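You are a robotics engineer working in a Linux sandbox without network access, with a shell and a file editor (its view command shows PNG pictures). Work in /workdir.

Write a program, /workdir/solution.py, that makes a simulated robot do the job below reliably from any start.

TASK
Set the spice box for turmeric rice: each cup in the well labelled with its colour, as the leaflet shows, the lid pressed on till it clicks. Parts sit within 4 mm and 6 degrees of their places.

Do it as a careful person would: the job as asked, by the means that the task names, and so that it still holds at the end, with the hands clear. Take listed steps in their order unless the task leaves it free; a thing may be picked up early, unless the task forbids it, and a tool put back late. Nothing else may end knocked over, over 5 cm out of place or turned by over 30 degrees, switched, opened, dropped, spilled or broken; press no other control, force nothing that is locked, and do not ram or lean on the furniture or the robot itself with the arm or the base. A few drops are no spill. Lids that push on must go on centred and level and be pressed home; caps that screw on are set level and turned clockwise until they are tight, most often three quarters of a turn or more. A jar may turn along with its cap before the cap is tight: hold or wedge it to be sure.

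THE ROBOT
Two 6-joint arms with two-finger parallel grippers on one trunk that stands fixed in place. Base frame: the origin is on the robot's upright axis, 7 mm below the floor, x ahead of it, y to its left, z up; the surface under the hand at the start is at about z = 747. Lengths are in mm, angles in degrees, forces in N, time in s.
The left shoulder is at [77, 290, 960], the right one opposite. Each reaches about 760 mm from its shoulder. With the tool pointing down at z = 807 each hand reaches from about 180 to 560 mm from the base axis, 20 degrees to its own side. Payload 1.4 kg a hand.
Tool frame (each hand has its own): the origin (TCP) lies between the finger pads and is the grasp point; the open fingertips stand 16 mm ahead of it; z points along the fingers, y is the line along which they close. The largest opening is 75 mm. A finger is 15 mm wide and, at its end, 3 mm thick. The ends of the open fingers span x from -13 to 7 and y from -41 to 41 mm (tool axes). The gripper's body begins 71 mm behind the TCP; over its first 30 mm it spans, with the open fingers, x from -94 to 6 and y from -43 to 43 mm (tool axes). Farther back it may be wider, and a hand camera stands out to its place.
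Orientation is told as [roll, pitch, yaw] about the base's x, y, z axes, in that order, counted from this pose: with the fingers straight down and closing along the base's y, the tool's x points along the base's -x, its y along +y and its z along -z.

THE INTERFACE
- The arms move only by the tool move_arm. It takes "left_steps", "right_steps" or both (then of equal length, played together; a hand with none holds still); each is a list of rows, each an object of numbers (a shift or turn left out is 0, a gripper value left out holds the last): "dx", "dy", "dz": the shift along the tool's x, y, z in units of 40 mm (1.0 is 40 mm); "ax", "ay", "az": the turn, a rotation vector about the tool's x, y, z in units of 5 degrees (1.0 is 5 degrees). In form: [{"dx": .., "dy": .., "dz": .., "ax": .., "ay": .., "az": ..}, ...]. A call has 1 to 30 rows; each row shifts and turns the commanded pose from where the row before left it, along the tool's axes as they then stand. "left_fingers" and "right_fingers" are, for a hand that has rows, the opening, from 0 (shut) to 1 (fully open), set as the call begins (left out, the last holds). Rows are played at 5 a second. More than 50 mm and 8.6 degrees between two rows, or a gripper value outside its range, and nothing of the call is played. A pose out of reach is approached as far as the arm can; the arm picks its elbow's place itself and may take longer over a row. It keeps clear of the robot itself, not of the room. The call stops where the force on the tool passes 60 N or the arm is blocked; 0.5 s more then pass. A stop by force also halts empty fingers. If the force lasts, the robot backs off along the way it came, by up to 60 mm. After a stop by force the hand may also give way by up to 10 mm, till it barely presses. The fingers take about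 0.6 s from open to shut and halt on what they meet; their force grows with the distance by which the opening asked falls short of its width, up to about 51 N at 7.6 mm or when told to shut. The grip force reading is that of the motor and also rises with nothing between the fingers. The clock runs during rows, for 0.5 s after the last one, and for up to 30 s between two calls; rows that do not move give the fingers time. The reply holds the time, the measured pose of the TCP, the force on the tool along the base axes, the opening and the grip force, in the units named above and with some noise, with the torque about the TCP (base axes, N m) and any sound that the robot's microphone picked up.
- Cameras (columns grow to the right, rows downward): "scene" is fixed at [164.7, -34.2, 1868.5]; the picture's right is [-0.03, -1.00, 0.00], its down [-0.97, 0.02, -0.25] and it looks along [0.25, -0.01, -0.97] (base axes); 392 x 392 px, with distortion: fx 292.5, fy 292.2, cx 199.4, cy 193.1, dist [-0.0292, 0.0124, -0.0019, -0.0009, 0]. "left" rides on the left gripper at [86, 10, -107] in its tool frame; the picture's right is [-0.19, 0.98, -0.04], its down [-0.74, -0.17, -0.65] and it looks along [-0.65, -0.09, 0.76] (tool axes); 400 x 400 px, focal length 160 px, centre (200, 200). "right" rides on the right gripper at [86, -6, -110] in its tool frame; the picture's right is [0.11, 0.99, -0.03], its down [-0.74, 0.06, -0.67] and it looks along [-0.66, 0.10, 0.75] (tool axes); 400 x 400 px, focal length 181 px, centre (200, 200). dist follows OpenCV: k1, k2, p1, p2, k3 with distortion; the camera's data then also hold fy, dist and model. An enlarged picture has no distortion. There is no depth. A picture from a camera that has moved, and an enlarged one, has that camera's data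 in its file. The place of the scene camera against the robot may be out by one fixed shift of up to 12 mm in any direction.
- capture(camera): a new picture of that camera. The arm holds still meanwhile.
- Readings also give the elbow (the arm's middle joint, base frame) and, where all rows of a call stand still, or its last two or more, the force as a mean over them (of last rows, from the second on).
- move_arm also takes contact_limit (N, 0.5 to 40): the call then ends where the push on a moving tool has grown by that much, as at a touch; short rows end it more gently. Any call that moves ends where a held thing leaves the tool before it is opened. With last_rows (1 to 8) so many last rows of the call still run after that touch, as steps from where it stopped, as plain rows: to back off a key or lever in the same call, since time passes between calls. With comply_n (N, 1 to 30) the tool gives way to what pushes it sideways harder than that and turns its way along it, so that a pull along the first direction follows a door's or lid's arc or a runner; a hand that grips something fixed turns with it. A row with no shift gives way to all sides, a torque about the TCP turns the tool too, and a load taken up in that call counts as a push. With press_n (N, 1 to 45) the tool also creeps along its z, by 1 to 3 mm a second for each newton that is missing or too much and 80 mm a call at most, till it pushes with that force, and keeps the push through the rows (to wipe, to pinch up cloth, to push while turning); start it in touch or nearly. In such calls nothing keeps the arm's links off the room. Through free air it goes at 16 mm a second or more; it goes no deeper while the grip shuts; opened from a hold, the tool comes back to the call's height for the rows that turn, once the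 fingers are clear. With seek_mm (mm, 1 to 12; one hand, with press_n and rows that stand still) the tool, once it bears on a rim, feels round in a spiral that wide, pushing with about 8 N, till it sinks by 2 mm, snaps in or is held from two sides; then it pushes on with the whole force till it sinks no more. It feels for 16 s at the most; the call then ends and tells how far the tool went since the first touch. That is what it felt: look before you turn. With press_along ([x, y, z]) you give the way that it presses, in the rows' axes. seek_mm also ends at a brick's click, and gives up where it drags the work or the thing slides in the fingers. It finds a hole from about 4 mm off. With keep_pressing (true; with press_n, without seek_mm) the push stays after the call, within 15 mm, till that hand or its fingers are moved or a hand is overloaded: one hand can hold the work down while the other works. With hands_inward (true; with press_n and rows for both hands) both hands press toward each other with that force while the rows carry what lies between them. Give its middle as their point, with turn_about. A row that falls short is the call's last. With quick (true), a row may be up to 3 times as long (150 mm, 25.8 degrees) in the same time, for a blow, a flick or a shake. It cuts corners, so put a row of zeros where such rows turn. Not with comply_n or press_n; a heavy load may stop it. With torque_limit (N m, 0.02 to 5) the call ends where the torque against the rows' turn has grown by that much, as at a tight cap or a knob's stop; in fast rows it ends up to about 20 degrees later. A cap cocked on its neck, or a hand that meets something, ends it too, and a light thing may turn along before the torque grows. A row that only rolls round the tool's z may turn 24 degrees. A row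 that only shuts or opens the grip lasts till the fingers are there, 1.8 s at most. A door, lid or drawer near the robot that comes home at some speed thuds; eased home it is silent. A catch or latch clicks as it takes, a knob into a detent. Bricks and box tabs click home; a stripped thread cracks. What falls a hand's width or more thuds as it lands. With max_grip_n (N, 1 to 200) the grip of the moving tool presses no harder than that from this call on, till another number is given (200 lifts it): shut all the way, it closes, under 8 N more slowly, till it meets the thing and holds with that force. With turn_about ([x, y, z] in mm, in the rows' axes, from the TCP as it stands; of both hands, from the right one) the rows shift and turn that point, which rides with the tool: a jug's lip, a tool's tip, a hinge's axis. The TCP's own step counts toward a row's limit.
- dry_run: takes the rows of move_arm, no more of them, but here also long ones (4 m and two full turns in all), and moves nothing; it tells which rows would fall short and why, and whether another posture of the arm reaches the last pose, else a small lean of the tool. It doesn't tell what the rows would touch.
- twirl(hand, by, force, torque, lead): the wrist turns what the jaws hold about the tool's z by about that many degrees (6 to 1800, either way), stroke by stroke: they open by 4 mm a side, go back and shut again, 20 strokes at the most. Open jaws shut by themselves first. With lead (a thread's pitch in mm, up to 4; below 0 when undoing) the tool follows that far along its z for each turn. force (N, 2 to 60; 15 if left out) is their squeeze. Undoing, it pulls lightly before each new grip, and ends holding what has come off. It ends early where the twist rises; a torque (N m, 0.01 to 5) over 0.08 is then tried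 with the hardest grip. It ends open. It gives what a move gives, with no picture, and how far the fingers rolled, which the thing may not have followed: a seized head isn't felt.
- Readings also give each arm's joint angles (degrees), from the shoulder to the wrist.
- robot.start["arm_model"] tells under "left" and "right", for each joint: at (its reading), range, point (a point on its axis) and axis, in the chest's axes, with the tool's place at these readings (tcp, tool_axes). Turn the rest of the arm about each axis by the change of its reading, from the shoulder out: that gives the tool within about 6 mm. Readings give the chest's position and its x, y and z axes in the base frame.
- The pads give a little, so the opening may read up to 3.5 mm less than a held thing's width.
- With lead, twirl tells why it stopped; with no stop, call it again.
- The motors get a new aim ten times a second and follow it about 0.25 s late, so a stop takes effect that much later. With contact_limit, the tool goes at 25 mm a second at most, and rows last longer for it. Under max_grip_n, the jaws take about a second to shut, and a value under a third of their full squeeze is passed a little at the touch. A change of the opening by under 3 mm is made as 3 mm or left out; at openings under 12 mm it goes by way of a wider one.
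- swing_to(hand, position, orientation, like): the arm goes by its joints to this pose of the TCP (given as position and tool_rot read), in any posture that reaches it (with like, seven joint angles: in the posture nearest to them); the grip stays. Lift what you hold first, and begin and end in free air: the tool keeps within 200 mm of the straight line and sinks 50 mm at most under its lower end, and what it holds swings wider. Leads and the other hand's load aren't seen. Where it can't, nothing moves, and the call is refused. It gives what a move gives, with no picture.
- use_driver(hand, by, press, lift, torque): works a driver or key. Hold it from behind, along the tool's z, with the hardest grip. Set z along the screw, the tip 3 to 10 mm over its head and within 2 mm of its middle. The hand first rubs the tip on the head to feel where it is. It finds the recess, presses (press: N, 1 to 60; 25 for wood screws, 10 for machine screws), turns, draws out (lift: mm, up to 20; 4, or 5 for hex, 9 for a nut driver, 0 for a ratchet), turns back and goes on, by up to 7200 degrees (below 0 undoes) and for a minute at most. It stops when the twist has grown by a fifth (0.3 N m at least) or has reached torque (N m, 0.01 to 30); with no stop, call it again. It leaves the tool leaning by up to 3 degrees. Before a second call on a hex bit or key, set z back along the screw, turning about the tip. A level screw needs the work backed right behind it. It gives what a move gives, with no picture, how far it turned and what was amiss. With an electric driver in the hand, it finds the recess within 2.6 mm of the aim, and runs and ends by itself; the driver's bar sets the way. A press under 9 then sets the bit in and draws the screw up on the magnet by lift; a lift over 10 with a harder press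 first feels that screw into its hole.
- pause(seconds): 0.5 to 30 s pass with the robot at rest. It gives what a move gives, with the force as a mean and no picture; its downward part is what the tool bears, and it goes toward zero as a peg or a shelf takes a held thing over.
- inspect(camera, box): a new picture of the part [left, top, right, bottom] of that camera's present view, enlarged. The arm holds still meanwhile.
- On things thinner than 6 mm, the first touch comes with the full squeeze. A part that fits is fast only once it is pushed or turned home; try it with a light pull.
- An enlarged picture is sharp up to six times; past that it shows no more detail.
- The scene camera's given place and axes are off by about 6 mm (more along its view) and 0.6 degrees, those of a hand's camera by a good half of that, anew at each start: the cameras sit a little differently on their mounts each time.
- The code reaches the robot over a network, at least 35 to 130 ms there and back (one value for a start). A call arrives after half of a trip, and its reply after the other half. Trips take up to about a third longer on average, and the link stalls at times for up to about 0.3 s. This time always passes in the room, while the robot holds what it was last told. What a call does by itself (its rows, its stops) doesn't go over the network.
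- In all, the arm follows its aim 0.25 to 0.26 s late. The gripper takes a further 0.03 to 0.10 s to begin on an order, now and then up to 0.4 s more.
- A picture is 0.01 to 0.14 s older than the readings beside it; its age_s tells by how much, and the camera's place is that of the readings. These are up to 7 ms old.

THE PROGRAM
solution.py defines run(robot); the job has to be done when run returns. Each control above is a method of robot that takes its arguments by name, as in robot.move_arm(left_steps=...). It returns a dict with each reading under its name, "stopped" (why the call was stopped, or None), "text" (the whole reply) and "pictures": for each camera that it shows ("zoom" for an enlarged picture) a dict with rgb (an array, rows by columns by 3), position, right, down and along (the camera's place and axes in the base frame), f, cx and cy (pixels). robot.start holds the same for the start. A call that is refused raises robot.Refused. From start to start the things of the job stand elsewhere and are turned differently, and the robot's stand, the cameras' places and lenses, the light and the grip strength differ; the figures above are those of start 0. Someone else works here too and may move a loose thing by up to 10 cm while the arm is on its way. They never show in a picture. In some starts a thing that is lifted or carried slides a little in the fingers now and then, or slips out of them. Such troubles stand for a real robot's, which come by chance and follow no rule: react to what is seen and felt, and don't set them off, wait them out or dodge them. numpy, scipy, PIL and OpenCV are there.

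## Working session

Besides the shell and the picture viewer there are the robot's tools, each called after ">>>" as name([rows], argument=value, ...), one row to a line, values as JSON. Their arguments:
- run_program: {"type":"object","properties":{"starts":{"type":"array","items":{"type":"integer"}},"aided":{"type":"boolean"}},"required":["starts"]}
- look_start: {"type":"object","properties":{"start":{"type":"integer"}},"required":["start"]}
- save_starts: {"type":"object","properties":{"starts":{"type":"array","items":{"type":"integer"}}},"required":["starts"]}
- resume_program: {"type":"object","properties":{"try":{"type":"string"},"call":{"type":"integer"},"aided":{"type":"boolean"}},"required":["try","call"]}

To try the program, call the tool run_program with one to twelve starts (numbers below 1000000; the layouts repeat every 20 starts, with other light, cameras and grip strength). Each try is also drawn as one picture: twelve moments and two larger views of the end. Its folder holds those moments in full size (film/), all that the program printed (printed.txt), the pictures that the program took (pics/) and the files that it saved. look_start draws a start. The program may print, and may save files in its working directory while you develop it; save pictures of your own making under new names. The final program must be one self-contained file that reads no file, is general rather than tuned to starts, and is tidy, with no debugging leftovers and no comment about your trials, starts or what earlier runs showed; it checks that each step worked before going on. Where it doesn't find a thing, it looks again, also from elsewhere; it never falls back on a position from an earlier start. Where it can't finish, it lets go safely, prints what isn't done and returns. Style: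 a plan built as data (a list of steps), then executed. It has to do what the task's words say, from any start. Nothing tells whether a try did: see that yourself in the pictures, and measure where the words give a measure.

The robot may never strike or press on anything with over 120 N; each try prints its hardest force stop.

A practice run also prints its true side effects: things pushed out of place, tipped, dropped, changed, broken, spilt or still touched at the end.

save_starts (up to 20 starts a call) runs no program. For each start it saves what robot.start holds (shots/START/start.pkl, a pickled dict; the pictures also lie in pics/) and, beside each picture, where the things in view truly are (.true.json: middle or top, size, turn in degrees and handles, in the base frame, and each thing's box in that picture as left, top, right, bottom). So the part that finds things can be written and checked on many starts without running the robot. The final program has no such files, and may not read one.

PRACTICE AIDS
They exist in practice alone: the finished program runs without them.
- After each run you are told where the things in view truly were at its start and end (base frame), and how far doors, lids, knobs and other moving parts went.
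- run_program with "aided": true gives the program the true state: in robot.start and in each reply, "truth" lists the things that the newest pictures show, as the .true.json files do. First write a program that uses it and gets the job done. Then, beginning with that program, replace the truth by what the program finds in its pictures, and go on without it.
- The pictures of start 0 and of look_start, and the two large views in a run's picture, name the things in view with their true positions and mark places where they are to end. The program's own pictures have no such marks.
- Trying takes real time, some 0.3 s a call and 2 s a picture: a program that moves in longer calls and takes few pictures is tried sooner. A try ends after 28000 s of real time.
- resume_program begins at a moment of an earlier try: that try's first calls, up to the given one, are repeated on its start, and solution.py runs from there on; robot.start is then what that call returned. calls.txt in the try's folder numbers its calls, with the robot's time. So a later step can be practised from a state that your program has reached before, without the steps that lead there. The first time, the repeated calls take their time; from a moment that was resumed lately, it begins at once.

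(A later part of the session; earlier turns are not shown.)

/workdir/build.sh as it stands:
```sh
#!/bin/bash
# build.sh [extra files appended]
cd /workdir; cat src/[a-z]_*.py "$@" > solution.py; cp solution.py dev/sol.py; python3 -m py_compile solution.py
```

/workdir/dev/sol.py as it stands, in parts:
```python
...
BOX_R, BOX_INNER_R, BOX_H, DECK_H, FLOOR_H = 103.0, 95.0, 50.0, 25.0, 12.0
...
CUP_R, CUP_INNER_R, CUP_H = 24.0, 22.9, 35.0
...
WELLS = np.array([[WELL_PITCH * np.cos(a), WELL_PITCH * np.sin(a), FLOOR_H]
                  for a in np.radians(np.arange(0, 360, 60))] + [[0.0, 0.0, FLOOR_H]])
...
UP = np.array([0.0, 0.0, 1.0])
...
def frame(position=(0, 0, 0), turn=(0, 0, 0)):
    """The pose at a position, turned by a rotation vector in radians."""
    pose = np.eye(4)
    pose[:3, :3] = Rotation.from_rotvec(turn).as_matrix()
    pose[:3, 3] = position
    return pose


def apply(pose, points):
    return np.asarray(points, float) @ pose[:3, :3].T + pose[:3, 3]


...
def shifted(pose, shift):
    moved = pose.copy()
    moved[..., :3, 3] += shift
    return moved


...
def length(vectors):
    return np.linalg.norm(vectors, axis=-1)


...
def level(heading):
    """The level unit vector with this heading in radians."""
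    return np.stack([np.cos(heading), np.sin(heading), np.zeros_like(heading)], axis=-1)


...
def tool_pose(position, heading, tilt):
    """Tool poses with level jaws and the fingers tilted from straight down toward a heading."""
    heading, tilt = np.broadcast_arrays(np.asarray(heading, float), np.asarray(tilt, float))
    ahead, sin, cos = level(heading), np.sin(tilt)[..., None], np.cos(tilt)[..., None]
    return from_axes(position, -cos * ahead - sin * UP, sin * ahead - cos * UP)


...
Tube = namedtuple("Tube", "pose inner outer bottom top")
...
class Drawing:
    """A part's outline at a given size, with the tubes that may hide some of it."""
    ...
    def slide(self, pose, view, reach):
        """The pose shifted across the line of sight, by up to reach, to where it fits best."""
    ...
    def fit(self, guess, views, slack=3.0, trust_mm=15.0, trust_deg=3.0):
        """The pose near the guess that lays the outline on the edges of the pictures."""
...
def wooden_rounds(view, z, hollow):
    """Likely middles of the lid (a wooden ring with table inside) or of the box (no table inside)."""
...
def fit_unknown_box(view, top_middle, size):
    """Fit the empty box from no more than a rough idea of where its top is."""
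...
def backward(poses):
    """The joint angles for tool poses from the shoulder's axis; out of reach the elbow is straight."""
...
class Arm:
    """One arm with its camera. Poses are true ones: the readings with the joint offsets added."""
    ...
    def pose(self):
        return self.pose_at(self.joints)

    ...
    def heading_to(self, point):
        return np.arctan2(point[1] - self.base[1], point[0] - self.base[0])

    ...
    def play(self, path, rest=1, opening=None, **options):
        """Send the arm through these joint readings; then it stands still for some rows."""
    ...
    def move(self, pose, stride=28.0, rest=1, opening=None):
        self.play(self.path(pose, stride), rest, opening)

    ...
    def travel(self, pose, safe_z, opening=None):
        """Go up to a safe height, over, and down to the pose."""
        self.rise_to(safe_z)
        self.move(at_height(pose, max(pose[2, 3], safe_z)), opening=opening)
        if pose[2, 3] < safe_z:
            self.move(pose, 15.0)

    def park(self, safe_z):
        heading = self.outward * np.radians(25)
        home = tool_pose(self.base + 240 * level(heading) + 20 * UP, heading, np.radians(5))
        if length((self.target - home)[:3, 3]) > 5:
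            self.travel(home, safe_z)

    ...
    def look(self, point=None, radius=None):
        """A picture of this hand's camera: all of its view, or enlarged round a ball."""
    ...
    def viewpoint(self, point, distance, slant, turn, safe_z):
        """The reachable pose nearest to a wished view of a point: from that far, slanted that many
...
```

```bash
cd /workdir && python3 -c "
import pickle,numpy as np
np.set_printoptions(suppress=True,linewidth=160)
for s in (8,13):
    log=pickle.load(open(f'runs/008_start{s}/log.pkl','rb'))
    print(np.degrees(log[0][1]).round(1))
    for tag,a,q,F in log: print(tag,np.degrees(a-log[0][1])[[0,1,2,3]].round(2),np.degrees(a-q).round(2),F)
"
```

```text
[-25.3  45.4  45.   74.6  -0.    0. ]
big [0. 0. 0. 0.] [ 0.16 -0.25  0.12 -0.27 -0.46  0.24] [ 2.9 -1.8  1.2]
rest [0. 0. 0. 0.] [ 0.16 -0.25  0.12 -0.27 -0.46  0.24] [ 2.7 -1.9  0.1]
rest [0. 0. 0. 0.] [ 0.16 -0.25  0.12 -0.27 -0.46  0.24] [ 2.3 -1.9  1.8]
step [0.12 0.12 0.12 0.25] [ 0.16  0.09 -0.49  0.39 -0.18  0.37] [ 3.3 -0.7  0. ]
step [0.24 0.24 0.24 0.5 ] [ 0.16  0.07 -0.04 -0.14 -0.01  0.12] [1.3 0.1 0.7]
step [0.36 0.36 0.36 0.75] [ 0.24  0.22 -0.64  0.4   0.07  0.24] [ 1.6 -2.6  1.1]
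step [0.48 0.48 0.48 1.  ] [ 0.14  0.25 -0.39  0.4   0.27  0.27] [ 1.4 -1.   0.6]
step [0.6  0.6  0.6  1.25] [ 0.16  0.04  0.06 -0.13  0.31  0.52] [-2.2  0.6 -0.2]
step [0.72 0.72 0.72 1.5 ] [ 0.13  0.28 -0.35  0.14  0.19  0.13] [ 5.4 -2.7  1.3]
step [0.84 0.84 0.84 1.75] [ 0.05  0.19 -0.18  0.07  0.37  0.18] [-0.7  0.1 -0.9]
step [0.72 0.72 0.72 1.5 ] [ 0.11  0.06 -0.36  0.18  0.04 -0.09] [-1.5  1.  -0.1]
step [0.6  0.6  0.6  1.25] [-0.12 -0.05 -0.4   0.13 -0.07 -0.05] [-9.4  3.5 -2.3]
step [0.48 0.48 0.48 1.  ] [-0.04 -0.17 -0.34 -0.1  -0.34 -0.2 ] [-1.6  0.7 -1.1]
step [0.36 0.36 0.36 0.75] [-0.07 -0.11 -0.5   0.11 -0.29 -0.36] [-3.4  1.7 -2.1]
step [0.24 0.24 0.24 0.5 ] [-0.12 -0.25 -0.46  0.   -0.28 -0.45] [-1.3  0.2 -0.5]
step [0.12 0.12 0.12 0.25] [-0.15 -0.41 -0.18 -0.21 -0.24 -0.21] [-9.1  4.  -2.5]
step [ 0. -0. -0.  0.] [-0.13 -0.5   0.16 -0.35 -0.24 -0.23] [-2.3  0.6 -0.6]
step [-0.12 -0.12 -0.12 -0.25] [-0.17 -0.47  0.03 -0.14 -0.24 -0.31] [ 3.7 -0.5 -0.2]
step [-0.24 -0.24 -0.24 -0.5 ] [-0.08 -0.5  -0.08 -0.2  -0.34 -0.36] [2.2 0.3 0.4]
step [-0.36 -0.36 -0.36 -0.75] [-0.07 -0.56  0.16 -0.36 -0.36  0.01] [ 0.8 -0.6 -0.3]
step [-0.48 -0.48 -0.48 -1.  ] [-0.11 -0.62  0.12 -0.45 -0.27 -0.07] [ 0.2  0.  -1.3]
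step [-0.6  -0.6  -0.6  -1.25] [-0.04 -0.68  0.32 -0.46 -0.28 -0.15] [-1.9  0.7 -0.6]
step [-0.48 -0.48 -0.48 -1.  ] [-0.07 -0.42  0.85 -0.57 -0.02  0.05] [ 6.6 -4.5  1.8]
step [-0.36 -0.36 -0.36 -0.75] [ 0.01 -0.31  0.33 -0.07  0.05  0.27] [-5.3  2.2 -1.8]
step [-0.24 -0.24 -0.24 -0.5 ] [ 0.08 -0.13 -0.32  0.38  0.12  0.47] [ 2.2 -2.2  0.6]
step [-0.12 -0.12 -0.12 -0.25] [ 0.08 -0.07  0.02  0.06  0.24  0.13] [-4.5  1.5 -0.9]
step [-0. -0.  0.  0.] [ 0.23  0.05 -0.15  0.3   0.27  0.12] [-9.3  5.2 -1.9]
step [0.12 0.12 0.12 0.25] [ 0.25  0.19 -0.26  0.06  0.25  0.27] [ 3.4 -0.3 -0.5]
step [0.24 0.24 0.24 0.5 ] [ 0.17  0.21 -0.6   0.57  0.24  0.32] [-6.7  2.3 -1.5]
step [0.36 0.36 0.36 0.75] [ 0.21  0.05  0.04 -0.12  0.21  0.49] [-3.8  2.7 -1. ]
rest [0.36 0.36 0.36 0.75] [ 0.21  0.05  0.04 -0.12  0.21  0.49] [-3.7  2.  -1. ]
rest [0.36 0.36 0.36 0.75] [ 0.21  0.05  0.04 -0.12  0.21  0.49] [-4.1  0.3 -0.9]
move [ 0.36  0.49 -4.42  5.4 ] [ 0.32  0.19 -0.19 -0.03  0.13  0.41] [-11.7   5.7  -3.4]
rest [ 0.36  0.49 -4.42  5.4 ] [ 0.21  0.16  0.02 -0.11  0.13  0.4 ] [-3.2  1.  -0.9]
move [0.36 0.36 0.36 0.75] [ 0.18 -0.05  0.8  -0.68  0.14  0.38] [ 0.3 -2.   1.1]
rest [0.36 0.36 0.36 0.75] [ 0.21 -0.04  0.79 -0.67  0.13  0.4 ] [ 0.8 -1.7  1.6]
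move [ 0.36  0.7   4.32 -3.55] [ 0.21 -0.05  0.92 -0.8   0.14  0.4 ] [ 0.9 -1.  -0.7]
rest [ 0.36  0.7   4.32 -3.55] [ 0.2  -0.04  0.9  -0.79  0.14  0.39] [ 1.5 -1.9  1.1]
move [ 1.33  6.35 -5.8   0.91] [ 0.14 -0.09  0.54 -0.37 -0.07  0.43] [-10.3   2.3  -1.3]
rest [ 1.33  6.35 -5.8   0.91] [ 0.15  0.04  0.36 -0.22 -0.07  0.44] [-3.3  0.9  0.1]
move [ 0.36  0.7   4.32 -3.55] [-0.19 -0.66  0.68 -0.54  0.14 -0.09] [ 5.4 -1.6  0.4]
rest [ 0.36  0.7   4.32 -3.55] [-0.19 -0.66  0.68 -0.54  0.14 -0.09] [ 4.4 -1.2  0.6]
move [ 2.57 -1.55  8.23 -5.23] [ 0.17 -0.61  0.23 -0.13 -0.28  0.36] [ 3.7 -1.9  0.1]
rest [ 2.57 -1.55  8.23 -5.23] [ 0.17 -0.64  0.27 -0.15 -0.28  0.35] [ 3.4 -1.8 -0.1]
move [ 0.36  0.7   4.32 -3.55] [-0.24  0.45 -0.25  0.18  0.19 -0.23] [-3.7  1.1 -1. ]
rest [ 0.36  0.7   4.32 -3.55] [-0.24  0.45 -0.25  0.18  0.19 -0.23] [-3.6  1.7 -0.8]
[-23.2  45.4  45.   74.6   0.   -0. ]
big [0. 0. 0. 0.] [ 0.09 -0.09 -0.39  0.18 -0.08  0.3 ] [ 4.  -1.5  0.2]
rest [0. 0. 0. 0.] [ 0.1  -0.06 -0.46  0.22 -0.08  0.3 ] [ 3.1 -0.8 -0.5]
rest [0. 0. 0. 0.] [ 0.1  -0.06 -0.46  0.22 -0.08  0.3 ] [ 2.6 -1.4  0.5]
step [0.12 0.12 0.12 0.25] [ 0.03  0.02 -0.26  0.33  0.15 -0.12] [-7.2  2.3 -1.4]
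step [0.24 0.24 0.24 0.5 ] [ 0.05  0.15 -0.34  0.27  0.42  0.04] [-1.3  0.6 -0.5]
step [0.36 0.36 0.36 0.75] [ 0.07  0.28 -0.33  0.43  0.29  0.19] [ 2.7 -1.2  0.7]
step [0.48 0.48 0.48 1.  ] [ 0.16  0.3  -0.19  0.27  0.16  0.31] [-0.4  0.3 -0.5]
step [0.6  0.6  0.6  1.25] [0.1  0.19 0.05 0.12 0.45 0.38] [-4.2  0.7  0. ]
step [0.72 0.72 0.72 1.5 ] [ 0.16  0.35 -0.01  0.32  0.23  0.47] [ 0.6 -0.2  0.4]
step [0.84 0.84 0.84 1.75] [ 0.26  0.35 -0.43  0.37  0.09  0.12] [-9.4  3.3 -0.9]
step [0.72 0.72 0.72 1.5 ] [ 0.07  0.14  0.18 -0.34 -0.06 -0.1 ] [-3.7  2.2 -0.8]
step [0.6  0.6  0.6  1.25] [ 0.05  0.04 -0.01 -0.14 -0.3  -0.35] [ 2.  -1.   0.5]
step [0.48 0.48 0.48 1.  ] [-0.02 -0.09 -0.01 -0.32 -0.26 -0.06] [-1.2  0.4 -0.1]
step [0.36 0.36 0.36 0.75] [-0.11 -0.11 -0.31 -0.09 -0.13 -0.19] [-2.3  1.1 -0.9]
step [0.24 0.24 0.24 0.5 ] [-0.17 -0.25 -0.16 -0.19 -0.32 -0.27] [ 1.  -0.1 -1.4]
step [0.12 0.12 0.12 0.25] [-0.26 -0.38  0.36 -0.19 -0.11 -0.3 ] [ 3.4 -1.2  0.4]
step [0. 0. 0. 0.] [-0.23 -0.35  0.04 -0.08 -0.02 -0.31] [ 3.7 -1.8  0.6]
step [-0.12 -0.12 -0.12 -0.25] [-0.1  -0.5   0.13 -0.12 -0.26 -0.22] [ 1.7 -1.1  0.5]
step [-0.24 -0.24 -0.24 -0.5 ] [-0.23 -0.5   0.12 -0.3  -0.03 -0.39] [-0.4  1.4 -0.6]
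step [-0.36 -0.36 -0.36 -0.75] [-0.06 -0.49  0.12 -0.29 -0.29 -0.26] [11.4 -4.1  1.5]
step [-0.48 -0.48 -0.48 -1.  ] [-0.15 -0.51  0.23 -0.16 -0.21 -0.29] [10.  -3.4  1.1]
step [-0.6  -0.6  -0.6  -1.25] [-0.16 -0.67  0.34 -0.5  -0.05 -0.24] [ 1.9 -0.8  0.3]
step [-0.48 -0.48 -0.48 -1.  ] [-0.02 -0.37 -0.03 -0.04  0.1   0.03] [-8.6  5.  -1. ]
step [-0.36 -0.36 -0.36 -0.75] [ 0.02 -0.08 -0.34  0.37  0.17  0.21] [ 4.2 -1.6  0. ]
step [-0.24 -0.24 -0.24 -0.5 ] [-0.08  0.08 -0.12  0.17  0.21  0.14] [-10.3   3.8  -3. ]
step [-0.12 -0.12 -0.12 -0.25] [ 0.03  0.24 -0.04  0.32  0.39  0.29] [ 0.4 -1.2  0.3]
step [ 0. -0. -0.  0.] [ 0.15  0.3  -0.15  0.35  0.16  0.15] [ 0.7 -1.6  0.4]
step [0.12 0.12 0.12 0.25] [ 0.14  0.31 -0.02  0.21  0.34  0.28] [-0.6 -0.3  0.6]
step [0.24 0.24 0.24 0.5 ] [ 0.24  0.44 -0.47  0.61  0.15  0.32] [ 0.7 -0.9  1.4]
step [0.36 0.36 0.36 0.75] [ 0.09  0.31 -0.01  0.28  0.46  0.31] [-2.3  0.9  0.4]
rest [0.36 0.36 0.36 0.75] [ 0.07  0.31 -0.01  0.27  0.47  0.28] [-1.4  0.5 -0.1]
rest [0.36 0.36 0.36 0.75] [ 0.07  0.31 -0.01  0.27  0.47  0.28] [0.  0.5 0.3]
move [ 0.36  0.49 -4.41  5.39] [ 0.01  0.46 -0.78  0.49  0.38  0.23] [-2.5  1.  -1.6]
rest [ 0.36  0.49 -4.41  5.39] [-0.    0.45 -0.78  0.5   0.38  0.22] [-3.6  0.6 -1.9]
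move [0.36 0.36 0.36 0.75] [ 0.06  0.29 -0.26  0.05  0.36  0.28] [ 0.5 -2.1  1.4]
rest [0.36 0.36 0.36 0.75] [ 0.06  0.29 -0.26  0.05  0.36  0.28] [ 1.9 -1.3  1.3]
move [ 0.36  0.7   4.31 -3.54] [ 0.04  0.51 -0.2   0.06  0.37  0.26] [-3.5  1.7  1.1]
rest [ 0.36  0.7   4.31 -3.54] [ 0.07  0.52 -0.17  0.02  0.37  0.28] [ 0.6 -0.8  1.4]
move [ 1.26  6.45 -5.98  0.99] [ 0.13  0.47 -0.47  0.37  0.26  0.34] [-5.5  1.5 -1.4]
rest [ 1.26  6.45 -5.98  0.99] [ 0.12  0.61 -0.72  0.57  0.26  0.34] [-4.4  1.  -1.2]
move [ 0.36  0.7   4.31 -3.54] [-0.33 -0.65  0.43 -0.2   0.37 -0.2 ] [ 4.2 -1.5  0.3]
rest [ 0.36  0.7   4.31 -3.54] [-0.33 -0.65  0.43 -0.2   0.37 -0.2 ] [ 4.3 -1.5  1.4]
move [ 2.6  -1.36  7.91 -5.1 ] [ 0.16 -0.5   0.18 -0.09 -0.05  0.27] [ 3.3 -2.2  0.2]
rest [ 2.6  -1.36  7.91 -5.1 ] [ 0.16 -0.5   0.18 -0.09 -0.05  0.27] [ 3.6 -2.  -0.1]
move [ 0.36  0.7   4.31 -3.54] [-0.17  0.39 -0.38  0.27  0.39 -0.24] [-4.   2.2 -0.4]
rest [ 0.36  0.7   4.31 -3.54] [-0.16  0.5  -0.58  0.46  0.39 -0.23] [-2.7  2.4 -1.5]
```

```bash
cd /workdir && sed -n 5,9p runs/008_start8/calls.txt | cut -c1-400; cat runs/008_start8/pics/$(ls runs/008_start8/pics | grep json | tail -1); cat > dev/e6.py <<'EOF'

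import pickle
def truth(r):
    t=r['truth']; t=t['things'] if isinstance(t,dict) else t
    return {x['name']:x for x in t}
def run(robot):
    T=truth(robot.start)
    L,R=Arm(robot,'left'),Arm(robot,'right')
    R.park(950)
    B=np.array(T['spice box']['centre']); top=T['spice box']['foot_top_z'][1]; size=T['spice box']['size'][0]/206
    h=L.heading_to(B)
    log=[];last={}
    rd=L.read
    def read(r): rd(r); last['r']=r
    L.read=read
    D=Drawing(box_outline,size)
    L.travel(L.viewpoint(B,260,30,0,880),900)
    v=L.look(); f=fit_unknown_box(v,wooden_rounds(v,795,False)[0],size); last['f']=f
    def rec(tag):
        q=L.joints.copy(); mp=L.motor_pose.copy()
        v=L.look(); g=last['f'].pose
        if tag=='big': g=D.slide(g,v,25)
        f=D.fit(g,[v],4 if tag=='big' else 2); last['f']=f
        log.append(dict(tag=tag,aim=L.aim.copy(),qa=backward(shifted(L.aim,-L.base)),q=q,mp=mp,qr=last['r']['left_joint angles'],qc=L.joints.copy(),pc=L.pose,box=f.pose,sup=f.support,F=L.force.copy()))
    p=B-10*level(h); p[2]=top+60
    L.travel(tool_pose(p,h,np.radians(15)),900); rec('big'); print(last['r']['text'])
    for i in range(2):
        L.play([],1); rec('rest')
    for d in (level(h)*.6,level(h+np.pi/2)*.6,-1.5*UP):
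      for s in [1]*7+[-1]*9:
        L.move(shifted(L.target,s*d),10); rec('step')
    pickle.dump(log,open('log.pkl','wb'))
EOF
./build.sh dev/e6.py
```

```text
5 10.4 s move_arm
6 11.3 s move_arm
7 12.3 s move_arm
8 13.2 s move_arm
9 14.2 s move_arm
{"position": [362.3, 184.5, 857.5], "right": [0.5393, 0.8338, 0.118], "down": [0.3227, -0.3341, 0.8856], "along": [0.7778, -0.4395, -0.4492], "f": 191.9, "cx": 200.0, "cy": 200.0, "age_s": 0.044}
```

>>> run_program(starts=[1], aided=true)

```text
start 1: the program ran to its end; ended at 63 s after 106 calls; force stops 0; side effects: none; picture: runs/009_start1/film.png
truly, at the start (base frame, mm): spice box middle [456.0, 39.0, 773.0], turned 97.0 degrees; turmeric cup middle [593.0, -215.0, 769.0], turned 9.0 degrees; mustard seed cup middle [483.0, -258.0, 769.0], turned -135.0 degrees; urad dal cup middle [416.0, -177.0, 769.0], turned -173.0 degrees; chilli powder cup middle [395.0, -336.0, 769.0], turned -45.0 degrees; curry leaf cup middle [465.0, -353.0, 769.0], turned 166.0 degrees; peanut cup middle [415.0, -241.0, 769.0], turned 45.0 degrees; cumin cup middle [576.0, -341.0, 769.0], turned 159.0 degrees; spice box lid middle [560.0, 361.0, 769.0], turned -109.0 degrees; napkin middle [433.0, -545.0, 769.0], its own corners [[436.0, -526.0, 747.0], [409.0, -642.0, 754.0], [443.0, -663.0, 747.0], [525.0, -439.0, 747.0]], 30% lying open; spice cup tray middle [494.0, -265.0, 752.0], turned -100.0 degrees
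truly, at the end (base frame, mm): spice box middle [456.0, 39.0, 773.0], turned 97.0 degrees; turmeric cup middle [593.0, -215.0, 769.0], turned 9.0 degrees; mustard seed cup middle [483.0, -258.0, 769.0], turned -135.0 degrees; urad dal cup middle [416.0, -177.0, 769.0], turned -173.0 degrees; chilli powder cup middle [395.0, -336.0, 769.0], turned -45.0 degrees; curry leaf cup middle [465.0, -353.0, 769.0], turned 166.0 degrees; peanut cup middle [415.0, -241.0, 769.0], turned 45.0 degrees; cumin cup middle [576.0, -341.0, 769.0], turned 159.0 degrees; spice box lid middle [560.0, 361.0, 769.0], turned -109.0 degrees; napkin middle [433.0, -545.0, 769.0], its own corners [[436.0, -526.0, 747.0], [409.0, -642.0, 754.0], [443.0, -663.0, 747.0], [525.0, -439.0, 747.0]], 30% lying open; spice cup tray middle [494.0, -265.0, 752.0], turned -100.0 degrees; spice box leaflet middle [793.0, -70.0, 879.0], turned -96.0 degrees
time: 10.0
left_position: [447.8, 44.9, 864.2]
left_tool_rot: [0.2, -15.2, -33.3]
left_contact_force: [-0.2, 0.4, 0.9]
left_wrist_torque: [0.04, 0.03, 0.02]
left_width: 74.9
left_grip_force: 0.1
left_joint angles: [33.4, 41.9, 0.0, 73.1, 49.8, 90.2, 0.1]
left_elbow: [224.1, 192.0, 1156.8]
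right_position: [276.1, -401.2, 979.5]
right_tool_rot: [-0.1, -4.8, -24.9]
right_contact_force: [1.1, -1.1, 0.8]
right_wrist_torque: [0.05, 0.05, 0.01]
right_width: 74.9
right_grip_force: 0.1
right_joint angles: [-25.0, -2.2, 0.0, 106.2, 71.1, 90.1, -0.1]
right_elbow: [69.0, -304.0, 1223.9]
left joints allow a turn about the tool's z of: [120.0, -120.0]
chest position: [-0.1, 0.1, 959.9]
chest axes: [[1.0, 0.0, 0.0], [0.0, 1.0, 0.0], [0.0, 0.0, 1.0]]
```

```bash
cd /workdir && python3 -c "
import pickle,numpy as np
np.set_printoptions(suppress=True,linewidth=220,formatter={'float':lambda x:'%5.2f'%x})
log=pickle.load(open('runs/009_start1/log.pkl','rb'))
a0=log[0]['aim'];h=np.arctan2(-a0[1,0],-a0[0,0]);M=np.array([[np.cos(h),np.sin(h),0],[-np.sin(h),np.cos(h),0],[0,0,1]])
for e in log:
    true=log[0]['box']@np.linalg.inv(e['box'])@e['pc']
    print(M@(e['aim']-a0)[:3,3],'rd',M@(e['mp']-a0)[:3,3],'cam',M@(e['pc']-a0)[:3,3],'vis',M@(true-a0)[:3,3],np.degrees(e['qa']-e['q']),np.degrees(e['qa']-e['qc']),e['qr'][:2]+e['qr'][3:])
"
```

```text
[ 0.00  0.00  0.00] rd [-0.09  0.41  4.20] cam [-0.18  0.65  4.20] vis [-0.18  0.65  4.20] [ 0.02  0.44  0.20 -0.44 -0.23  0.11] [-0.01  0.48  0.13 -0.40 -0.23  0.07] [33.4, 41.9, 73.1, 49.8, 90.2, 0.1]
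[ 0.00  0.00  0.00] rd [-0.09  0.41  4.30] cam [-0.18  0.65  4.30] vis [-0.18  0.62  4.19] [ 0.02  0.44  0.22 -0.46 -0.23  0.11] [-0.01  0.48  0.15 -0.41 -0.23  0.07] [33.4, 41.9, 73.1, 49.9, 90.2, 0.1]
[ 0.00  0.00  0.00] rd [-0.09  0.41  4.30] cam [-0.18  0.65  4.30] vis [-0.17  0.67  4.20] [ 0.02  0.44  0.22 -0.46 -0.23  0.11] [-0.01  0.48  0.15 -0.41 -0.23  0.07] [33.4, 41.9, 73.1, 49.9, 90.2, 0.1]
[ 0.60  0.00 -0.00] rd [-0.42  0.91  3.10] cam [-0.52  1.11  3.11] vis [-0.49  1.13  3.05] [-0.04  0.51 -0.17 -0.24 -0.21  0.05] [-0.05  0.50 -0.15 -0.29 -0.24  0.04] [33.3, 42.0, 73.0, 49.9, 90.2, 0.0]
[ 1.20  0.00  0.00] rd [ 0.04  0.38  1.00] cam [-0.25  0.64  0.84] vis [-0.47  1.20  1.04] [ 0.02  0.13  0.02 -0.35 -0.23  0.11] [ 0.01  0.21 -0.15 -0.25 -0.26  0.07] [33.4, 42.5, 72.8, 49.9, 90.2, 0.1]
[ 1.80  0.00  0.00] rd [ 0.93  0.49  1.20] cam [ 0.76  0.58  1.04] vis [ 0.42  1.10  0.89] [ 0.01  0.17 -0.01 -0.26 -0.23  0.10] [ 0.01  0.23 -0.15 -0.16 -0.26  0.06] [33.4, 42.5, 72.6, 49.9, 90.2, 0.1]
[ 2.40  0.00 -0.00] rd [ 0.93  0.49  1.20] cam [ 0.76  0.58  1.04] vis [ 0.41  1.10  0.90] [ 0.01  0.32 -0.27 -0.15 -0.23  0.10] [ 0.01  0.38 -0.41 -0.05 -0.26  0.06] [33.4, 42.5, 72.6, 49.9, 90.2, 0.1]
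[ 3.00  0.00 -0.00] rd [ 2.35  0.34  1.30] cam [ 2.16  0.78  1.11] vis [ 1.90  0.93  0.88] [ 0.03  0.33 -0.28  0.05 -0.23  0.12] [-0.02  0.33 -0.32  0.05 -0.23  0.05] [33.4, 42.8, 72.2, 50.0, 90.2, 0.1]
[ 3.60  0.00 -0.00] rd [ 2.76  0.62  0.60] cam [ 2.63  0.90  0.53] vis [ 2.18  0.97  0.18] [-0.00  0.24 -0.27  0.04 -0.22  0.08] [-0.02  0.30 -0.39  0.12 -0.25  0.03] [33.4, 42.9, 72.1, 50.0, 90.2, 0.1]
[ 4.20  0.00 -0.00] rd [ 4.45  0.06  1.10] cam [ 4.32  0.11  0.98] vis [ 3.87  0.91  0.52] [ 0.06  0.20 -0.11  0.11 -0.21  0.05] [ 0.08  0.18 -0.10  0.08 -0.26  0.06] [33.5, 43.2, 71.6, 50.1, 90.2, 0.1]
[ 3.60  0.00 -0.00] rd [ 4.34 -0.14  1.10] cam [ 4.13 -0.18  0.99] vis [ 3.85  0.86  0.52] [ 0.09  0.08  0.10  0.02 -0.22  0.08] [ 0.11  0.09  0.07  0.01 -0.27  0.08] [33.5, 43.2, 71.6, 50.1, 90.2, 0.1]
[ 3.00  0.00 -0.00] rd [ 4.23  0.39  1.00] cam [ 4.12  0.51  0.99] vis [ 3.87  0.91  0.52] [ 0.02 -0.05  0.30 -0.05 -0.20  0.01] [ 0.03 -0.06  0.32 -0.09 -0.26  0.05] [33.4, 43.1, 71.7, 50.0, 90.2, 0.1]
[ 2.40  0.00 -0.00] rd [ 4.23  0.39  1.00] cam [ 4.12  0.51  0.99] vis [ 3.87  0.87  0.52] [ 0.02 -0.20  0.56 -0.16 -0.20  0.01] [ 0.03 -0.21  0.58 -0.20 -0.26  0.05] [33.4, 43.1, 71.7, 50.0, 90.2, 0.1]
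[ 1.80  0.00 -0.00] rd [ 2.76  0.26 -0.40] cam [ 2.55  0.31 -0.23] vis [ 2.39  0.96 -0.66] [ 0.04 -0.36  0.55 -0.28 -0.21  0.03] [ 0.04 -0.26  0.40 -0.20 -0.24  0.04] [33.4, 43.1, 72.0, 50.0, 90.2, 0.1]
[ 1.20  0.00 -0.00] rd [ 2.76  0.26 -0.40] cam [ 2.55  0.31 -0.23] vis [ 2.40  0.94 -0.69] [ 0.04 -0.51  0.80 -0.39 -0.21  0.03] [ 0.04 -0.41  0.66 -0.31 -0.24  0.04] [33.4, 43.1, 72.0, 50.0, 90.2, 0.1]
[ 0.60  0.00 -0.00] rd [ 1.63  0.35 -1.50] cam [ 1.35  0.69 -1.75] vis [ 1.03  1.11 -1.95] [ 0.03 -0.64  0.79 -0.44 -0.23  0.12] [ 0.00 -0.58  0.61 -0.32 -0.26  0.04] [33.4, 43.1, 72.3, 49.9, 90.2, 0.1]
[ 0.00  0.00 -0.00] rd [ 0.13  0.80 -2.60] cam [-0.03  0.91 -2.51] vis [-0.37  1.16 -2.80] [-0.03 -0.58  0.43 -0.25 -0.22  0.06] [-0.03 -0.56  0.42 -0.28 -0.26  0.05] [33.4, 42.9, 72.8, 49.7, 90.2, 0.1]
[-0.60  0.00 -0.00] rd [-0.40  0.33 -2.50] cam [-0.76  0.50 -2.80] vis [-1.01  1.32 -2.84] [ 0.03 -0.70  0.66 -0.46 -0.21  0.02] [ 0.03 -0.60  0.42 -0.29 -0.25  0.04] [33.4, 42.8, 73.0, 49.7, 90.2, 0.1]
[-1.20  0.00 -0.00] rd [-1.45  0.12 -2.00] cam [-1.69  0.21 -2.11] vis [-2.01  1.45 -2.30] [ 0.06 -0.56  0.53 -0.47 -0.21  0.05] [ 0.06 -0.49  0.38 -0.38 -0.25  0.05] [33.4, 42.6, 73.3, 49.6, 90.2, 0.1]
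[-1.20  0.60 -0.00] rd [-1.54  0.42 -2.10] cam [-1.58  0.47 -2.23] vis [-2.02  1.40 -2.30] [ 0.09 -0.54  0.48 -0.44 -0.22  0.08] [ 0.10 -0.53  0.43 -0.39 -0.27  0.13] [33.4, 42.6, 73.3, 49.7, 90.2, 0.1]
[-1.20  1.20 -0.00] rd [-1.51  0.56 -2.10] cam [-1.63  0.58 -2.23] vis [-2.03  1.43 -2.29] [ 0.15 -0.55  0.49 -0.45 -0.26  0.23] [ 0.16 -0.51  0.40 -0.38 -0.29  0.20] [33.4, 42.6, 73.3, 49.7, 90.2, 0.1]
[-1.20  1.80 -0.00] rd [-1.56  1.00 -2.10] cam [-1.53  1.21 -2.16] vis [-2.00  1.54 -2.27] [ 0.17 -0.53  0.47 -0.44 -0.27  0.25] [ 0.16 -0.55  0.49 -0.44 -0.30  0.24] [33.3, 42.6, 73.3, 49.7, 90.2, 0.0]
[-1.20  2.40 -0.00] rd [-2.00  1.31 -2.50] cam [-2.05  1.48 -2.46] vis [-2.42  2.06 -2.51] [ 0.21 -0.45  0.22 -0.28 -0.28  0.29] [ 0.20 -0.44  0.22 -0.29 -0.32  0.28] [33.3, 42.5, 73.5, 49.5, 90.2, 0.0]
[-1.20  3.00 -0.00] rd [-2.61  2.23 -2.60] cam [-2.41  2.24 -2.76] vis [-2.84  2.65 -2.72] [ 0.17 -0.30 -0.05 -0.15 -0.27  0.25] [ 0.18 -0.37  0.03 -0.17 -0.32  0.28] [33.2, 42.4, 73.7, 49.4, 90.2, -0.1]
[-1.20  3.60 -0.00] rd [-2.47  2.92 -2.60] cam [-2.35  2.91 -2.77] vis [-2.78  3.25 -2.76] [ 0.16 -0.34  0.01 -0.18 -0.27  0.24] [ 0.18 -0.38  0.06 -0.18 -0.34  0.28] [33.1, 42.4, 73.7, 49.4, 90.2, -0.2]
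[-1.20  4.20 -0.00] rd [-2.35  3.12 -2.50] cam [-2.46  3.13 -2.67] vis [-2.79  3.39 -2.75] [ 0.21 -0.36  0.07 -0.21 -0.28  0.29] [ 0.23 -0.35  0.02 -0.18 -0.37  0.34] [33.1, 42.4, 73.7, 49.4, 90.2, -0.2]
[-1.20  3.60 -0.00] rd [-2.35  3.12 -2.50] cam [-2.46  3.13 -2.67] vis [-2.78  3.40 -2.77] [ 0.13 -0.36  0.08 -0.21 -0.26  0.22] [ 0.16 -0.35  0.02 -0.18 -0.36  0.27] [33.1, 42.4, 73.7, 49.4, 90.2, -0.2]
[-1.20  3.00 -0.00] rd [-2.33  2.89 -2.50] cam [-2.39  2.87 -2.72] vis [-2.64  3.38 -2.73] [ 0.09 -0.37  0.09 -0.22 -0.25  0.17] [ 0.12 -0.34 -0.01 -0.13 -0.34  0.21] [33.1, 42.4, 73.7, 49.4, 90.2, -0.2]
[-1.20  2.40 -0.00] rd [-2.35  3.12 -2.70] cam [-2.39  3.01 -2.85] vis [-2.64  3.37 -2.74] [-0.02 -0.37  0.05 -0.18 -0.22  0.07] [ 0.03 -0.37  0.01 -0.14 -0.31  0.12] [33.1, 42.4, 73.7, 49.4, 90.2, -0.2]
[-1.20  1.80 -0.00] rd [-2.05  2.12 -2.50] cam [-2.14  2.04 -2.54] vis [-2.64  3.42 -2.61] [ 0.03 -0.43  0.20 -0.27 -0.21  0.02] [ 0.07 -0.41  0.15 -0.23 -0.30  0.06] [33.2, 42.4, 73.6, 49.4, 90.2, -0.1]
[-1.20  1.20 -0.00] rd [-2.05  2.12 -2.50] cam [-2.13  2.03 -2.54] vis [-2.63  3.37 -2.61] [-0.04 -0.44  0.21 -0.27 -0.19 -0.05] [-0.00 -0.41  0.15 -0.23 -0.28 -0.01] [33.2, 42.4, 73.6, 49.4, 90.2, -0.1]
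[-1.20  0.60 -0.00] rd [-2.22  1.28 -2.40] cam [-2.28  1.24 -2.53] vis [-2.63  3.37 -2.62] [-0.01 -0.39  0.15 -0.26 -0.20 -0.02] [ 0.02 -0.37  0.08 -0.20 -0.27 -0.04] [33.3, 42.4, 73.7, 49.4, 90.2, -0.1]
[-1.20  0.00 -0.00] rd [-2.17  1.20 -2.40] cam [-2.28  1.24 -2.53] vis [-2.62  3.38 -2.60] [-0.08 -0.40  0.17 -0.27 -0.18 -0.08] [-0.05 -0.37  0.08 -0.20 -0.25 -0.11] [33.3, 42.4, 73.7, 49.4, 90.2, -0.1]
[-1.20 -0.60 -0.00] rd [-2.12  0.40 -2.30] cam [-2.26  0.59 -2.61] vis [-2.64  2.90 -2.62] [-0.05 -0.41  0.21 -0.30 -0.18 -0.06] [-0.06 -0.37  0.06 -0.17 -0.24 -0.05] [33.4, 42.4, 73.7, 49.4, 90.2, 0.0]
[-1.20 -1.20 -0.00] rd [-2.12  0.40 -2.30] cam [-2.26  0.58 -2.61] vis [-2.64  2.93 -2.62] [-0.13 -0.41  0.21 -0.30 -0.17 -0.13] [-0.13 -0.37  0.06 -0.17 -0.21 -0.12] [33.4, 42.4, 73.7, 49.4, 90.2, 0.0]
[-1.20 -1.20 -1.50] rd [-1.48  0.34 -2.60] cam [-1.77  0.49 -2.62] vis [-2.04  2.83 -2.72] [-0.12 -0.30  0.28 -0.28 -0.17 -0.12] [-0.12 -0.25  0.20 -0.27 -0.21 -0.13] [33.4, 42.4, 73.7, 49.2, 90.2, 0.0]
[-1.20 -1.20 -3.00] rd [-1.42  0.61 -2.80] cam [-1.48  0.78 -2.61] vis [-1.78  2.87 -2.69] [-0.15 -0.24  0.48 -0.54 -0.16 -0.16] [-0.16 -0.18  0.42 -0.50 -0.21 -0.14] [33.4, 42.4, 73.7, 49.1, 90.2, 0.0]
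[-1.20 -1.20 -4.50] rd [-0.51  0.50 -2.90] cam [-0.56  0.59 -2.90] vis [-0.90  2.74 -2.93] [-0.14 -0.18  0.69 -0.61 -0.16 -0.14] [-0.13 -0.12  0.57 -0.51 -0.21 -0.11] [33.4, 42.4, 73.8, 48.9, 90.2, 0.0]
[-1.20 -1.20 -6.00] rd [-0.37  0.47 -3.80] cam [-0.41  0.37 -3.64] vis [-0.84  2.70 -3.74] [-0.13 -0.08  0.65 -0.57 -0.16 -0.14] [-0.11 -0.02  0.58 -0.52 -0.21 -0.08] [33.4, 42.4, 74.0, 48.6, 90.2, 0.1]
[-1.20 -1.20 -7.50] rd [-0.09  0.41 -4.10] cam [-0.03  0.30 -3.89] vis [-0.56  2.70 -3.96] [-0.13  0.02  0.74 -0.67 -0.16 -0.13] [-0.10  0.04  0.77 -0.69 -0.21 -0.08] [33.4, 42.4, 74.1, 48.4, 90.2, 0.1]
[-1.20 -1.20 -9.00] rd [-0.68  0.39 -6.30] cam [-0.59  0.53 -6.34] vis [-1.19  2.79 -6.21] [-0.12  0.13  0.40 -0.43 -0.17 -0.13] [-0.13  0.15  0.34 -0.35 -0.22 -0.10] [33.4, 42.4, 74.6, 47.8, 90.2, 0.1]
[-1.20 -1.20 -10.50] rd [-0.15  0.14 -6.90] cam [-0.30  0.29 -6.78] vis [-0.91  2.79 -6.85] [-0.09  0.16  0.55 -0.51 -0.17 -0.10] [-0.10  0.18  0.54 -0.54 -0.22 -0.09] [33.4, 42.5, 74.7, 47.7, 90.2, 0.1]
[-1.20 -1.20 -9.00] rd [-0.15  0.14 -6.90] cam [-0.30  0.29 -6.78] vis [-0.92  2.77 -6.86] [-0.09  0.07  0.35 -0.22 -0.17 -0.10] [-0.10  0.09  0.34 -0.26 -0.22 -0.09] [33.4, 42.5, 74.6, 47.7, 90.2, 0.1]
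[-1.20 -1.20 -7.50] rd [-0.21  0.22 -6.80] cam [-0.35  0.38 -6.77] vis [-0.91  2.78 -6.84] [-0.10  0.00  0.14  0.05 -0.17 -0.11] [-0.11  0.02  0.12  0.05 -0.21 -0.09] [33.4, 42.4, 74.7, 47.7, 90.2, 0.1]
[-1.20 -1.20 -6.00] rd [-1.29  0.23 -6.90] cam [-1.60  0.41 -6.89] vis [-2.14  2.88 -6.91] [-0.10 -0.13  0.02  0.01 -0.17 -0.11] [-0.11 -0.05 -0.12  0.07 -0.22 -0.11] [33.4, 42.5, 74.6, 48.0, 90.2, 0.1]
[-1.20 -1.20 -4.50] rd [-1.95  0.15 -6.80] cam [-2.05  0.39 -6.78] vis [-2.71  2.96 -6.67] [-0.09 -0.25 -0.08  0.03 -0.17 -0.10] [-0.11 -0.18 -0.21  0.14 -0.22 -0.10] [33.4, 42.5, 74.6, 48.2, 90.2, 0.1]
[-1.20 -1.20 -3.00] rd [-2.45  0.18 -6.80] cam [-2.56  0.39 -6.78] vis [-3.24  2.95 -6.74] [-0.10 -0.31 -0.32  0.23 -0.17 -0.10] [-0.11 -0.24 -0.44  0.32 -0.22 -0.10] [33.4, 42.5, 74.6, 48.4, 90.2, 0.1]
[-1.20 -1.20 -1.50] rd [-2.98  0.43 -6.40] cam [-2.95  0.48 -6.14] vis [-3.55  2.95 -6.19] [-0.13 -0.34 -0.51  0.35 -0.16 -0.13] [-0.12 -0.33 -0.47  0.31 -0.21 -0.12] [33.4, 42.4, 74.4, 48.6, 90.2, 0.1]
[-1.20 -1.20  0.00] rd [-3.34  0.43 -5.90] cam [-3.42  0.45 -5.48] vis [-3.85  3.03 -5.64] [-0.13 -0.31 -0.81  0.61 -0.16 -0.13] [-0.12 -0.28 -0.75  0.51 -0.21 -0.10] [33.4, 42.4, 74.4, 48.7, 90.2, 0.1]
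[-1.20 -1.20  1.50] rd [-3.03  0.51 -3.80] cam [-2.95  0.71 -3.89] vis [-3.49  2.91 -4.08] [-0.14 -0.45 -0.42  0.27 -0.19 -0.05] [-0.15 -0.45 -0.44  0.31 -0.20 -0.12] [33.4, 42.4, 74.0, 49.2, 90.2, 0.0]
[-1.20 -1.20  3.00] rd [-2.59  0.56 -2.60] cam [-2.76  0.73 -2.93] vis [-3.22  2.86 -2.84] [-0.15 -0.57 -0.28  0.25 -0.18 -0.05] [-0.16 -0.54 -0.40  0.34 -0.19 -0.12] [33.4, 42.4, 73.7, 49.5, 90.2, 0.0]
```

```bash
cd /workdir && cat > src/e_reach.py <<'EOF'
# ---------------------------------------------------------------- choosing how to hold things

PINCH = np.array([2.0, 0.0, 15.0])  # the tool's point that lies on the axis of what it holds
TILTS = np.arange(0.0, 46.0, 3.0)
TURNS = np.arange(-85.0, 86.0, 5.0)
CAMERA_ROOM = 24.0

Route = namedtuple("Route", "cost arm tilt bite take_heading put_heading")


def pinching(point, heading, tilt):
    """Tool poses with the fingertips at a point."""
    poses = tool_pose(point, heading, tilt)
    return shifted(poses, -poses[..., :3, :3] @ PINCH)


def finger_points(opening):
    """Points on the wedge-shaped fingers, in the tool frame."""
    return np.array([(x, side * (opening / 2 + y), 16 - back)
                     for back in (0, 5, 10, 13, 16, 19, 22, 25, 29, 35, 45, 60)
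                     for x in np.linspace(-3 - 0.72 * back, 6.5, 3) for side in (-1, 1)
                     for y in (0, 3 + 0.25 * back + 0.2 * max(back - 23, 0))])


def distance_from(points, tubes):
    """How far each point is from the nearest of some upright tubes; below zero it is inside."""
    nearest = np.full(points.shape[:-1], 100.0)
    for tube in tubes:
        local = points - tube.pose[:3, 3]
        radius = length(local[..., :2])
        beside, above = np.maximum(tube.inner - radius, radius - tube.outer), local[..., 2] - tube.top
        outside = np.hypot(np.maximum(beside, 0), np.maximum(above, 0))
        nearest = np.minimum(nearest, outside + np.minimum(np.maximum(beside, above), 0))
    return nearest


def clearance(arm, poses, opening, tubes):
    """The room that the fingers and the camera have at each of a list of poses."""
    points = np.vstack([arm.mount[:3, 3], finger_points(opening)])
    room = distance_from(points @ poses[:, :3, :3].transpose(0, 2, 1) + poses[:, None, :3, 3], tubes)
    room[:, 0] -= CAMERA_ROOM
    return room.min(axis=1)


def awkwardness(arm, poses, opening, tubes):
    """A cost for working at each pose: infinite where the arm can't reach it or has no room."""
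    leeway = np.minimum(arm.leeway(poses), arm.leeway(shifted(poses, 55 * UP)) + 3)
    room = np.zeros(leeway.shape)
    room[leeway > 4] = clearance(arm, poses[leeway > 4], opening, tubes)
    tilt = np.degrees(np.arccos(-poses[..., 2, 2]))
    cost = (0.15 * np.maximum(18 - leeway, 0) + np.maximum(4 - room, 0) + 0.1 * np.maximum(12 - room, 0)
            + 0.02 * np.abs(tilt - 12) + 0.1 * np.maximum(tilt - 24, 0))
    return np.where(room > 1, cost, np.inf)


def stances(arm, point, opening, tubes):
    """For each of the tilts, the cost and the heading of the best way to pinch at a point."""
    headings = arm.heading_to(point) + np.radians(TURNS)
    poses = pinching(point, headings, np.radians(TILTS)[:, None])
    cost = awkwardness(arm, poses, opening, tubes) + 0.012 * np.abs(TURNS)
    return cost.min(axis=1), headings[cost.argmin(axis=1)]


EOF
./build.sh; cat > dev/t2.py <<'EOF'
from sol import *
import pickle,json,glob
class FakeRobot:
    def __init__(s,start): s.start=start
for n in range(20):
    st=pickle.load(open(f'../shots/{n}/start.pkl','rb')); T={}
    for f in glob.glob(f'../shots/{n}/pics/*.true.json'):
        T.update({t['name']:t for t in json.load(open(f))['things']})
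    arms=[Arm(FakeRobot(st),h) for h in('left','right')]
    b=T['spice box'];size=b['size'][0]/206
    for pull in (0,20,40,60,80,100,120):
        box=frame([*b['centre'][:2],b['foot_top_z'][0]],np.radians(b['yaw']+30)*UP)
        box=shifted(box,-pull*level(0.))
        out=[];worst=0
        for i,w in enumerate(WELLS):
            tubes=[Tube(box,BOX_INNER_R*size,BOX_R*size,0,BOX_H*size)]+[Tube(frame(apply(box,o*size)),-99,CUP_R*size,0,CUP_H*size) for j,o in enumerate(WELLS) if j!=i]
            best=(np.inf,'-')
            for a in arms:
                for bite,pen in((17,0),(13,1.5)):
                    p=apply(box,(w+CUP_H*UP)*size)-bite*UP
                    c,h=stances(a,p,48*size+5,tubes);k=c.argmin()
                    if c[k]+pen<best[0]: best=(c[k]+pen,'%s%d t%d y%d c%.1f'%(a.name[0],bite,TILTS[k],np.degrees(h[k]-a.heading_to(p)).round(),c[k]+pen))
            out.append(best[1]);worst=max(worst,best[0])
        if pull==0 or worst<6: print(n,pull,' | '.join(out))
        if worst<6: break
EOF
cd dev && time python3 t2.py
```

```text
0 0 l17 t9 y20 c0.9 | r17 t15 y15 c0.8 | l17 t15 y0 c0.7 | l17 t15 y15 c0.9 | l17 t12 y-70 c1.4 | l17 t12 y-5 c0.6 | l17 t12 y5 c0.6
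1 0 l17 t9 y0 c0.6 | r17 t9 y-15 c0.8 | r17 t12 y10 c0.7 | l17 t18 y0 c0.9 | l17 t24 y10 c0.9 | l17 t9 y-65 c1.4 | r17 t15 y0 c0.6
2 0 l17 t9 y0 c0.4 | l17 t9 y50 c0.9 | l17 t12 y-50 c1.2 | l17 t24 y-5 c0.5 | r17 t12 y0 c0.5 | r17 t9 y25 c0.9 | l17 t15 y0 c0.6
3 0 l17 t18 y5 c0.8 | l17 t9 y60 c1.1 | l17 t9 y-35 c1.1 | l17 t24 y10 c0.7 | r17 t24 y-5 c0.6 | l17 t12 y-35 c1.1 | l17 t12 y0 c0.7
4 0 l17 t24 y10 c0.8 | r17 t24 y0 c0.7 | l17 t9 y-45 c1.1 | l17 t9 y5 c0.7 | l17 t9 y60 c1.2 | l17 t12 y-40 c1.2 | l17 t15 y5 c0.9
5 0 l17 t18 y0 c0.9 | l17 t9 y75 c1.5 | l17 t12 y-20 c0.9 | l17 t9 y5 c0.8 | r17 t12 y-5 c0.8 | l17 t24 y-5 c1.0 | l17 t12 y-5 c0.7
6 0 r17 t24 y-15 c0.8 | l17 t24 y-35 c1.4 | l17 t30 y20 c1.8 | l17 t27 y20 c1.5 | l17 t12 y-55 c1.3 | l17 t24 y-10 c0.7 | l17 t15 y-10 c0.8
7 0 l17 t21 y15 c1.2 | l17 t12 y-65 c1.5 | l17 t12 y0 c0.7 | r17 t24 y-25 c1.0 | l17 t9 y-70 c1.4 | l17 t18 y-15 c1.0 | l17 t12 y10 c0.8
8 0 l13 t42 y0 c8.6 | - | - | l13 t42 y50 c8.9 | l17 t24 y-5 c0.7 | r17 t30 y0 c1.6 | l17 t39 y25 c2.9
8 60 l17 t33 y-20 c2.4 | l17 t39 y20 c4.1 | l17 t33 y15 c2.4 | l17 t24 y-55 c1.9 | l17 t24 y0 c0.6 | r17 t21 y0 c0.7 | l17 t24 y0 c1.4
9 0 l17 t24 y-20 c1.1 | l17 t27 y-15 c1.7 | l17 t24 y35 c1.4 | l17 t12 y-35 c1.1 | l17 t24 y10 c0.7 | r17 t21 y0 c0.7 | l17 t15 y10 c0.8
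10 0 r17 t30 y-55 c2.3 | r17 t33 y0 c2.0 | r17 t33 y0 c2.0 | l17 t15 y-10 c1.0 | r17 t12 y-15 c0.9 | r17 t9 y10 c0.9 | r17 t21 y0 c0.8
11 0 l17 t12 y0 c0.7 | r17 t24 y10 c0.8 | l17 t9 y-35 c0.9 | l17 t9 y15 c0.7 | l17 t9 y70 c1.3 | l17 t9 y-25 c1.0 | l17 t12 y-10 c0.8
12 0 l17 t9 y45 c1.3 | l17 t9 y-55 c1.2 | l17 t9 y0 c0.5 | l17 t9 y50 c1.1 | l17 t12 y-50 c1.3 | l17 t24 y0 c0.7 | l17 t15 y0 c0.7
13 0 l17 t33 y5 c2.3 | l17 t33 y60 c2.9 | l17 t12 y0 c0.8 | l17 t15 y25 c1.2 | l17 t33 y-45 c2.5 | l17 t36 y10 c2.5 | l17 t24 y10 c1.0
14 0 l17 t21 y15 c1.2 | l17 t9 y-60 c1.5 | l17 t12 y0 c0.7 | r17 t21 y-20 c1.0 | r17 t24 y35 c1.5 | l17 t24 y10 c1.1 | l17 t12 y10 c0.8
15 0 l17 t30 y-30 c2.0 | l17 t36 y20 c2.6 | l17 t30 y20 c1.9 | l17 t18 y-55 c1.6 | l17 t24 y-5 c0.8 | r17 t21 y-5 c0.8 | l17 t21 y-5 c1.0
16 0 l17 t27 y-5 c1.4 | l17 t27 y-5 c1.4 | l17 t21 y50 c1.5 | l17 t9 y-20 c0.9 | l17 t12 y5 c0.7 | r17 t24 y20 c0.8 | l17 t15 y-5 c0.7
17 0 l17 t9 y-15 c0.8 | l17 t12 y10 c0.6 | r17 t24 y10 c0.6 | l17 t21 y-5 c0.8 | l17 t18 y0 c0.8 | l17 t9 y75 c1.2 | l17 t12 y0 c0.5
18 0 l17 t36 y0 c3.2 | l13 t39 y0 c4.2 | l17 t33 y40 c2.7 | l17 t15 y-20 c1.0 | l17 t15 y10 c0.8 | r17 t24 y25 c0.9 | l17 t27 y-5 c1.2
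19 0 r17 t30 y-35 c1.9 | r17 t36 y20 c2.4 | r17 t30 y10 c1.8 | l17 t24 y-5 c0.6 | r17 t24 y-10 c0.6 | r17 t12 y35 c0.9 | r17 t21 y20 c0.9
real	0m8.838s
user	0m8.216s
sys	0m0.701s
```

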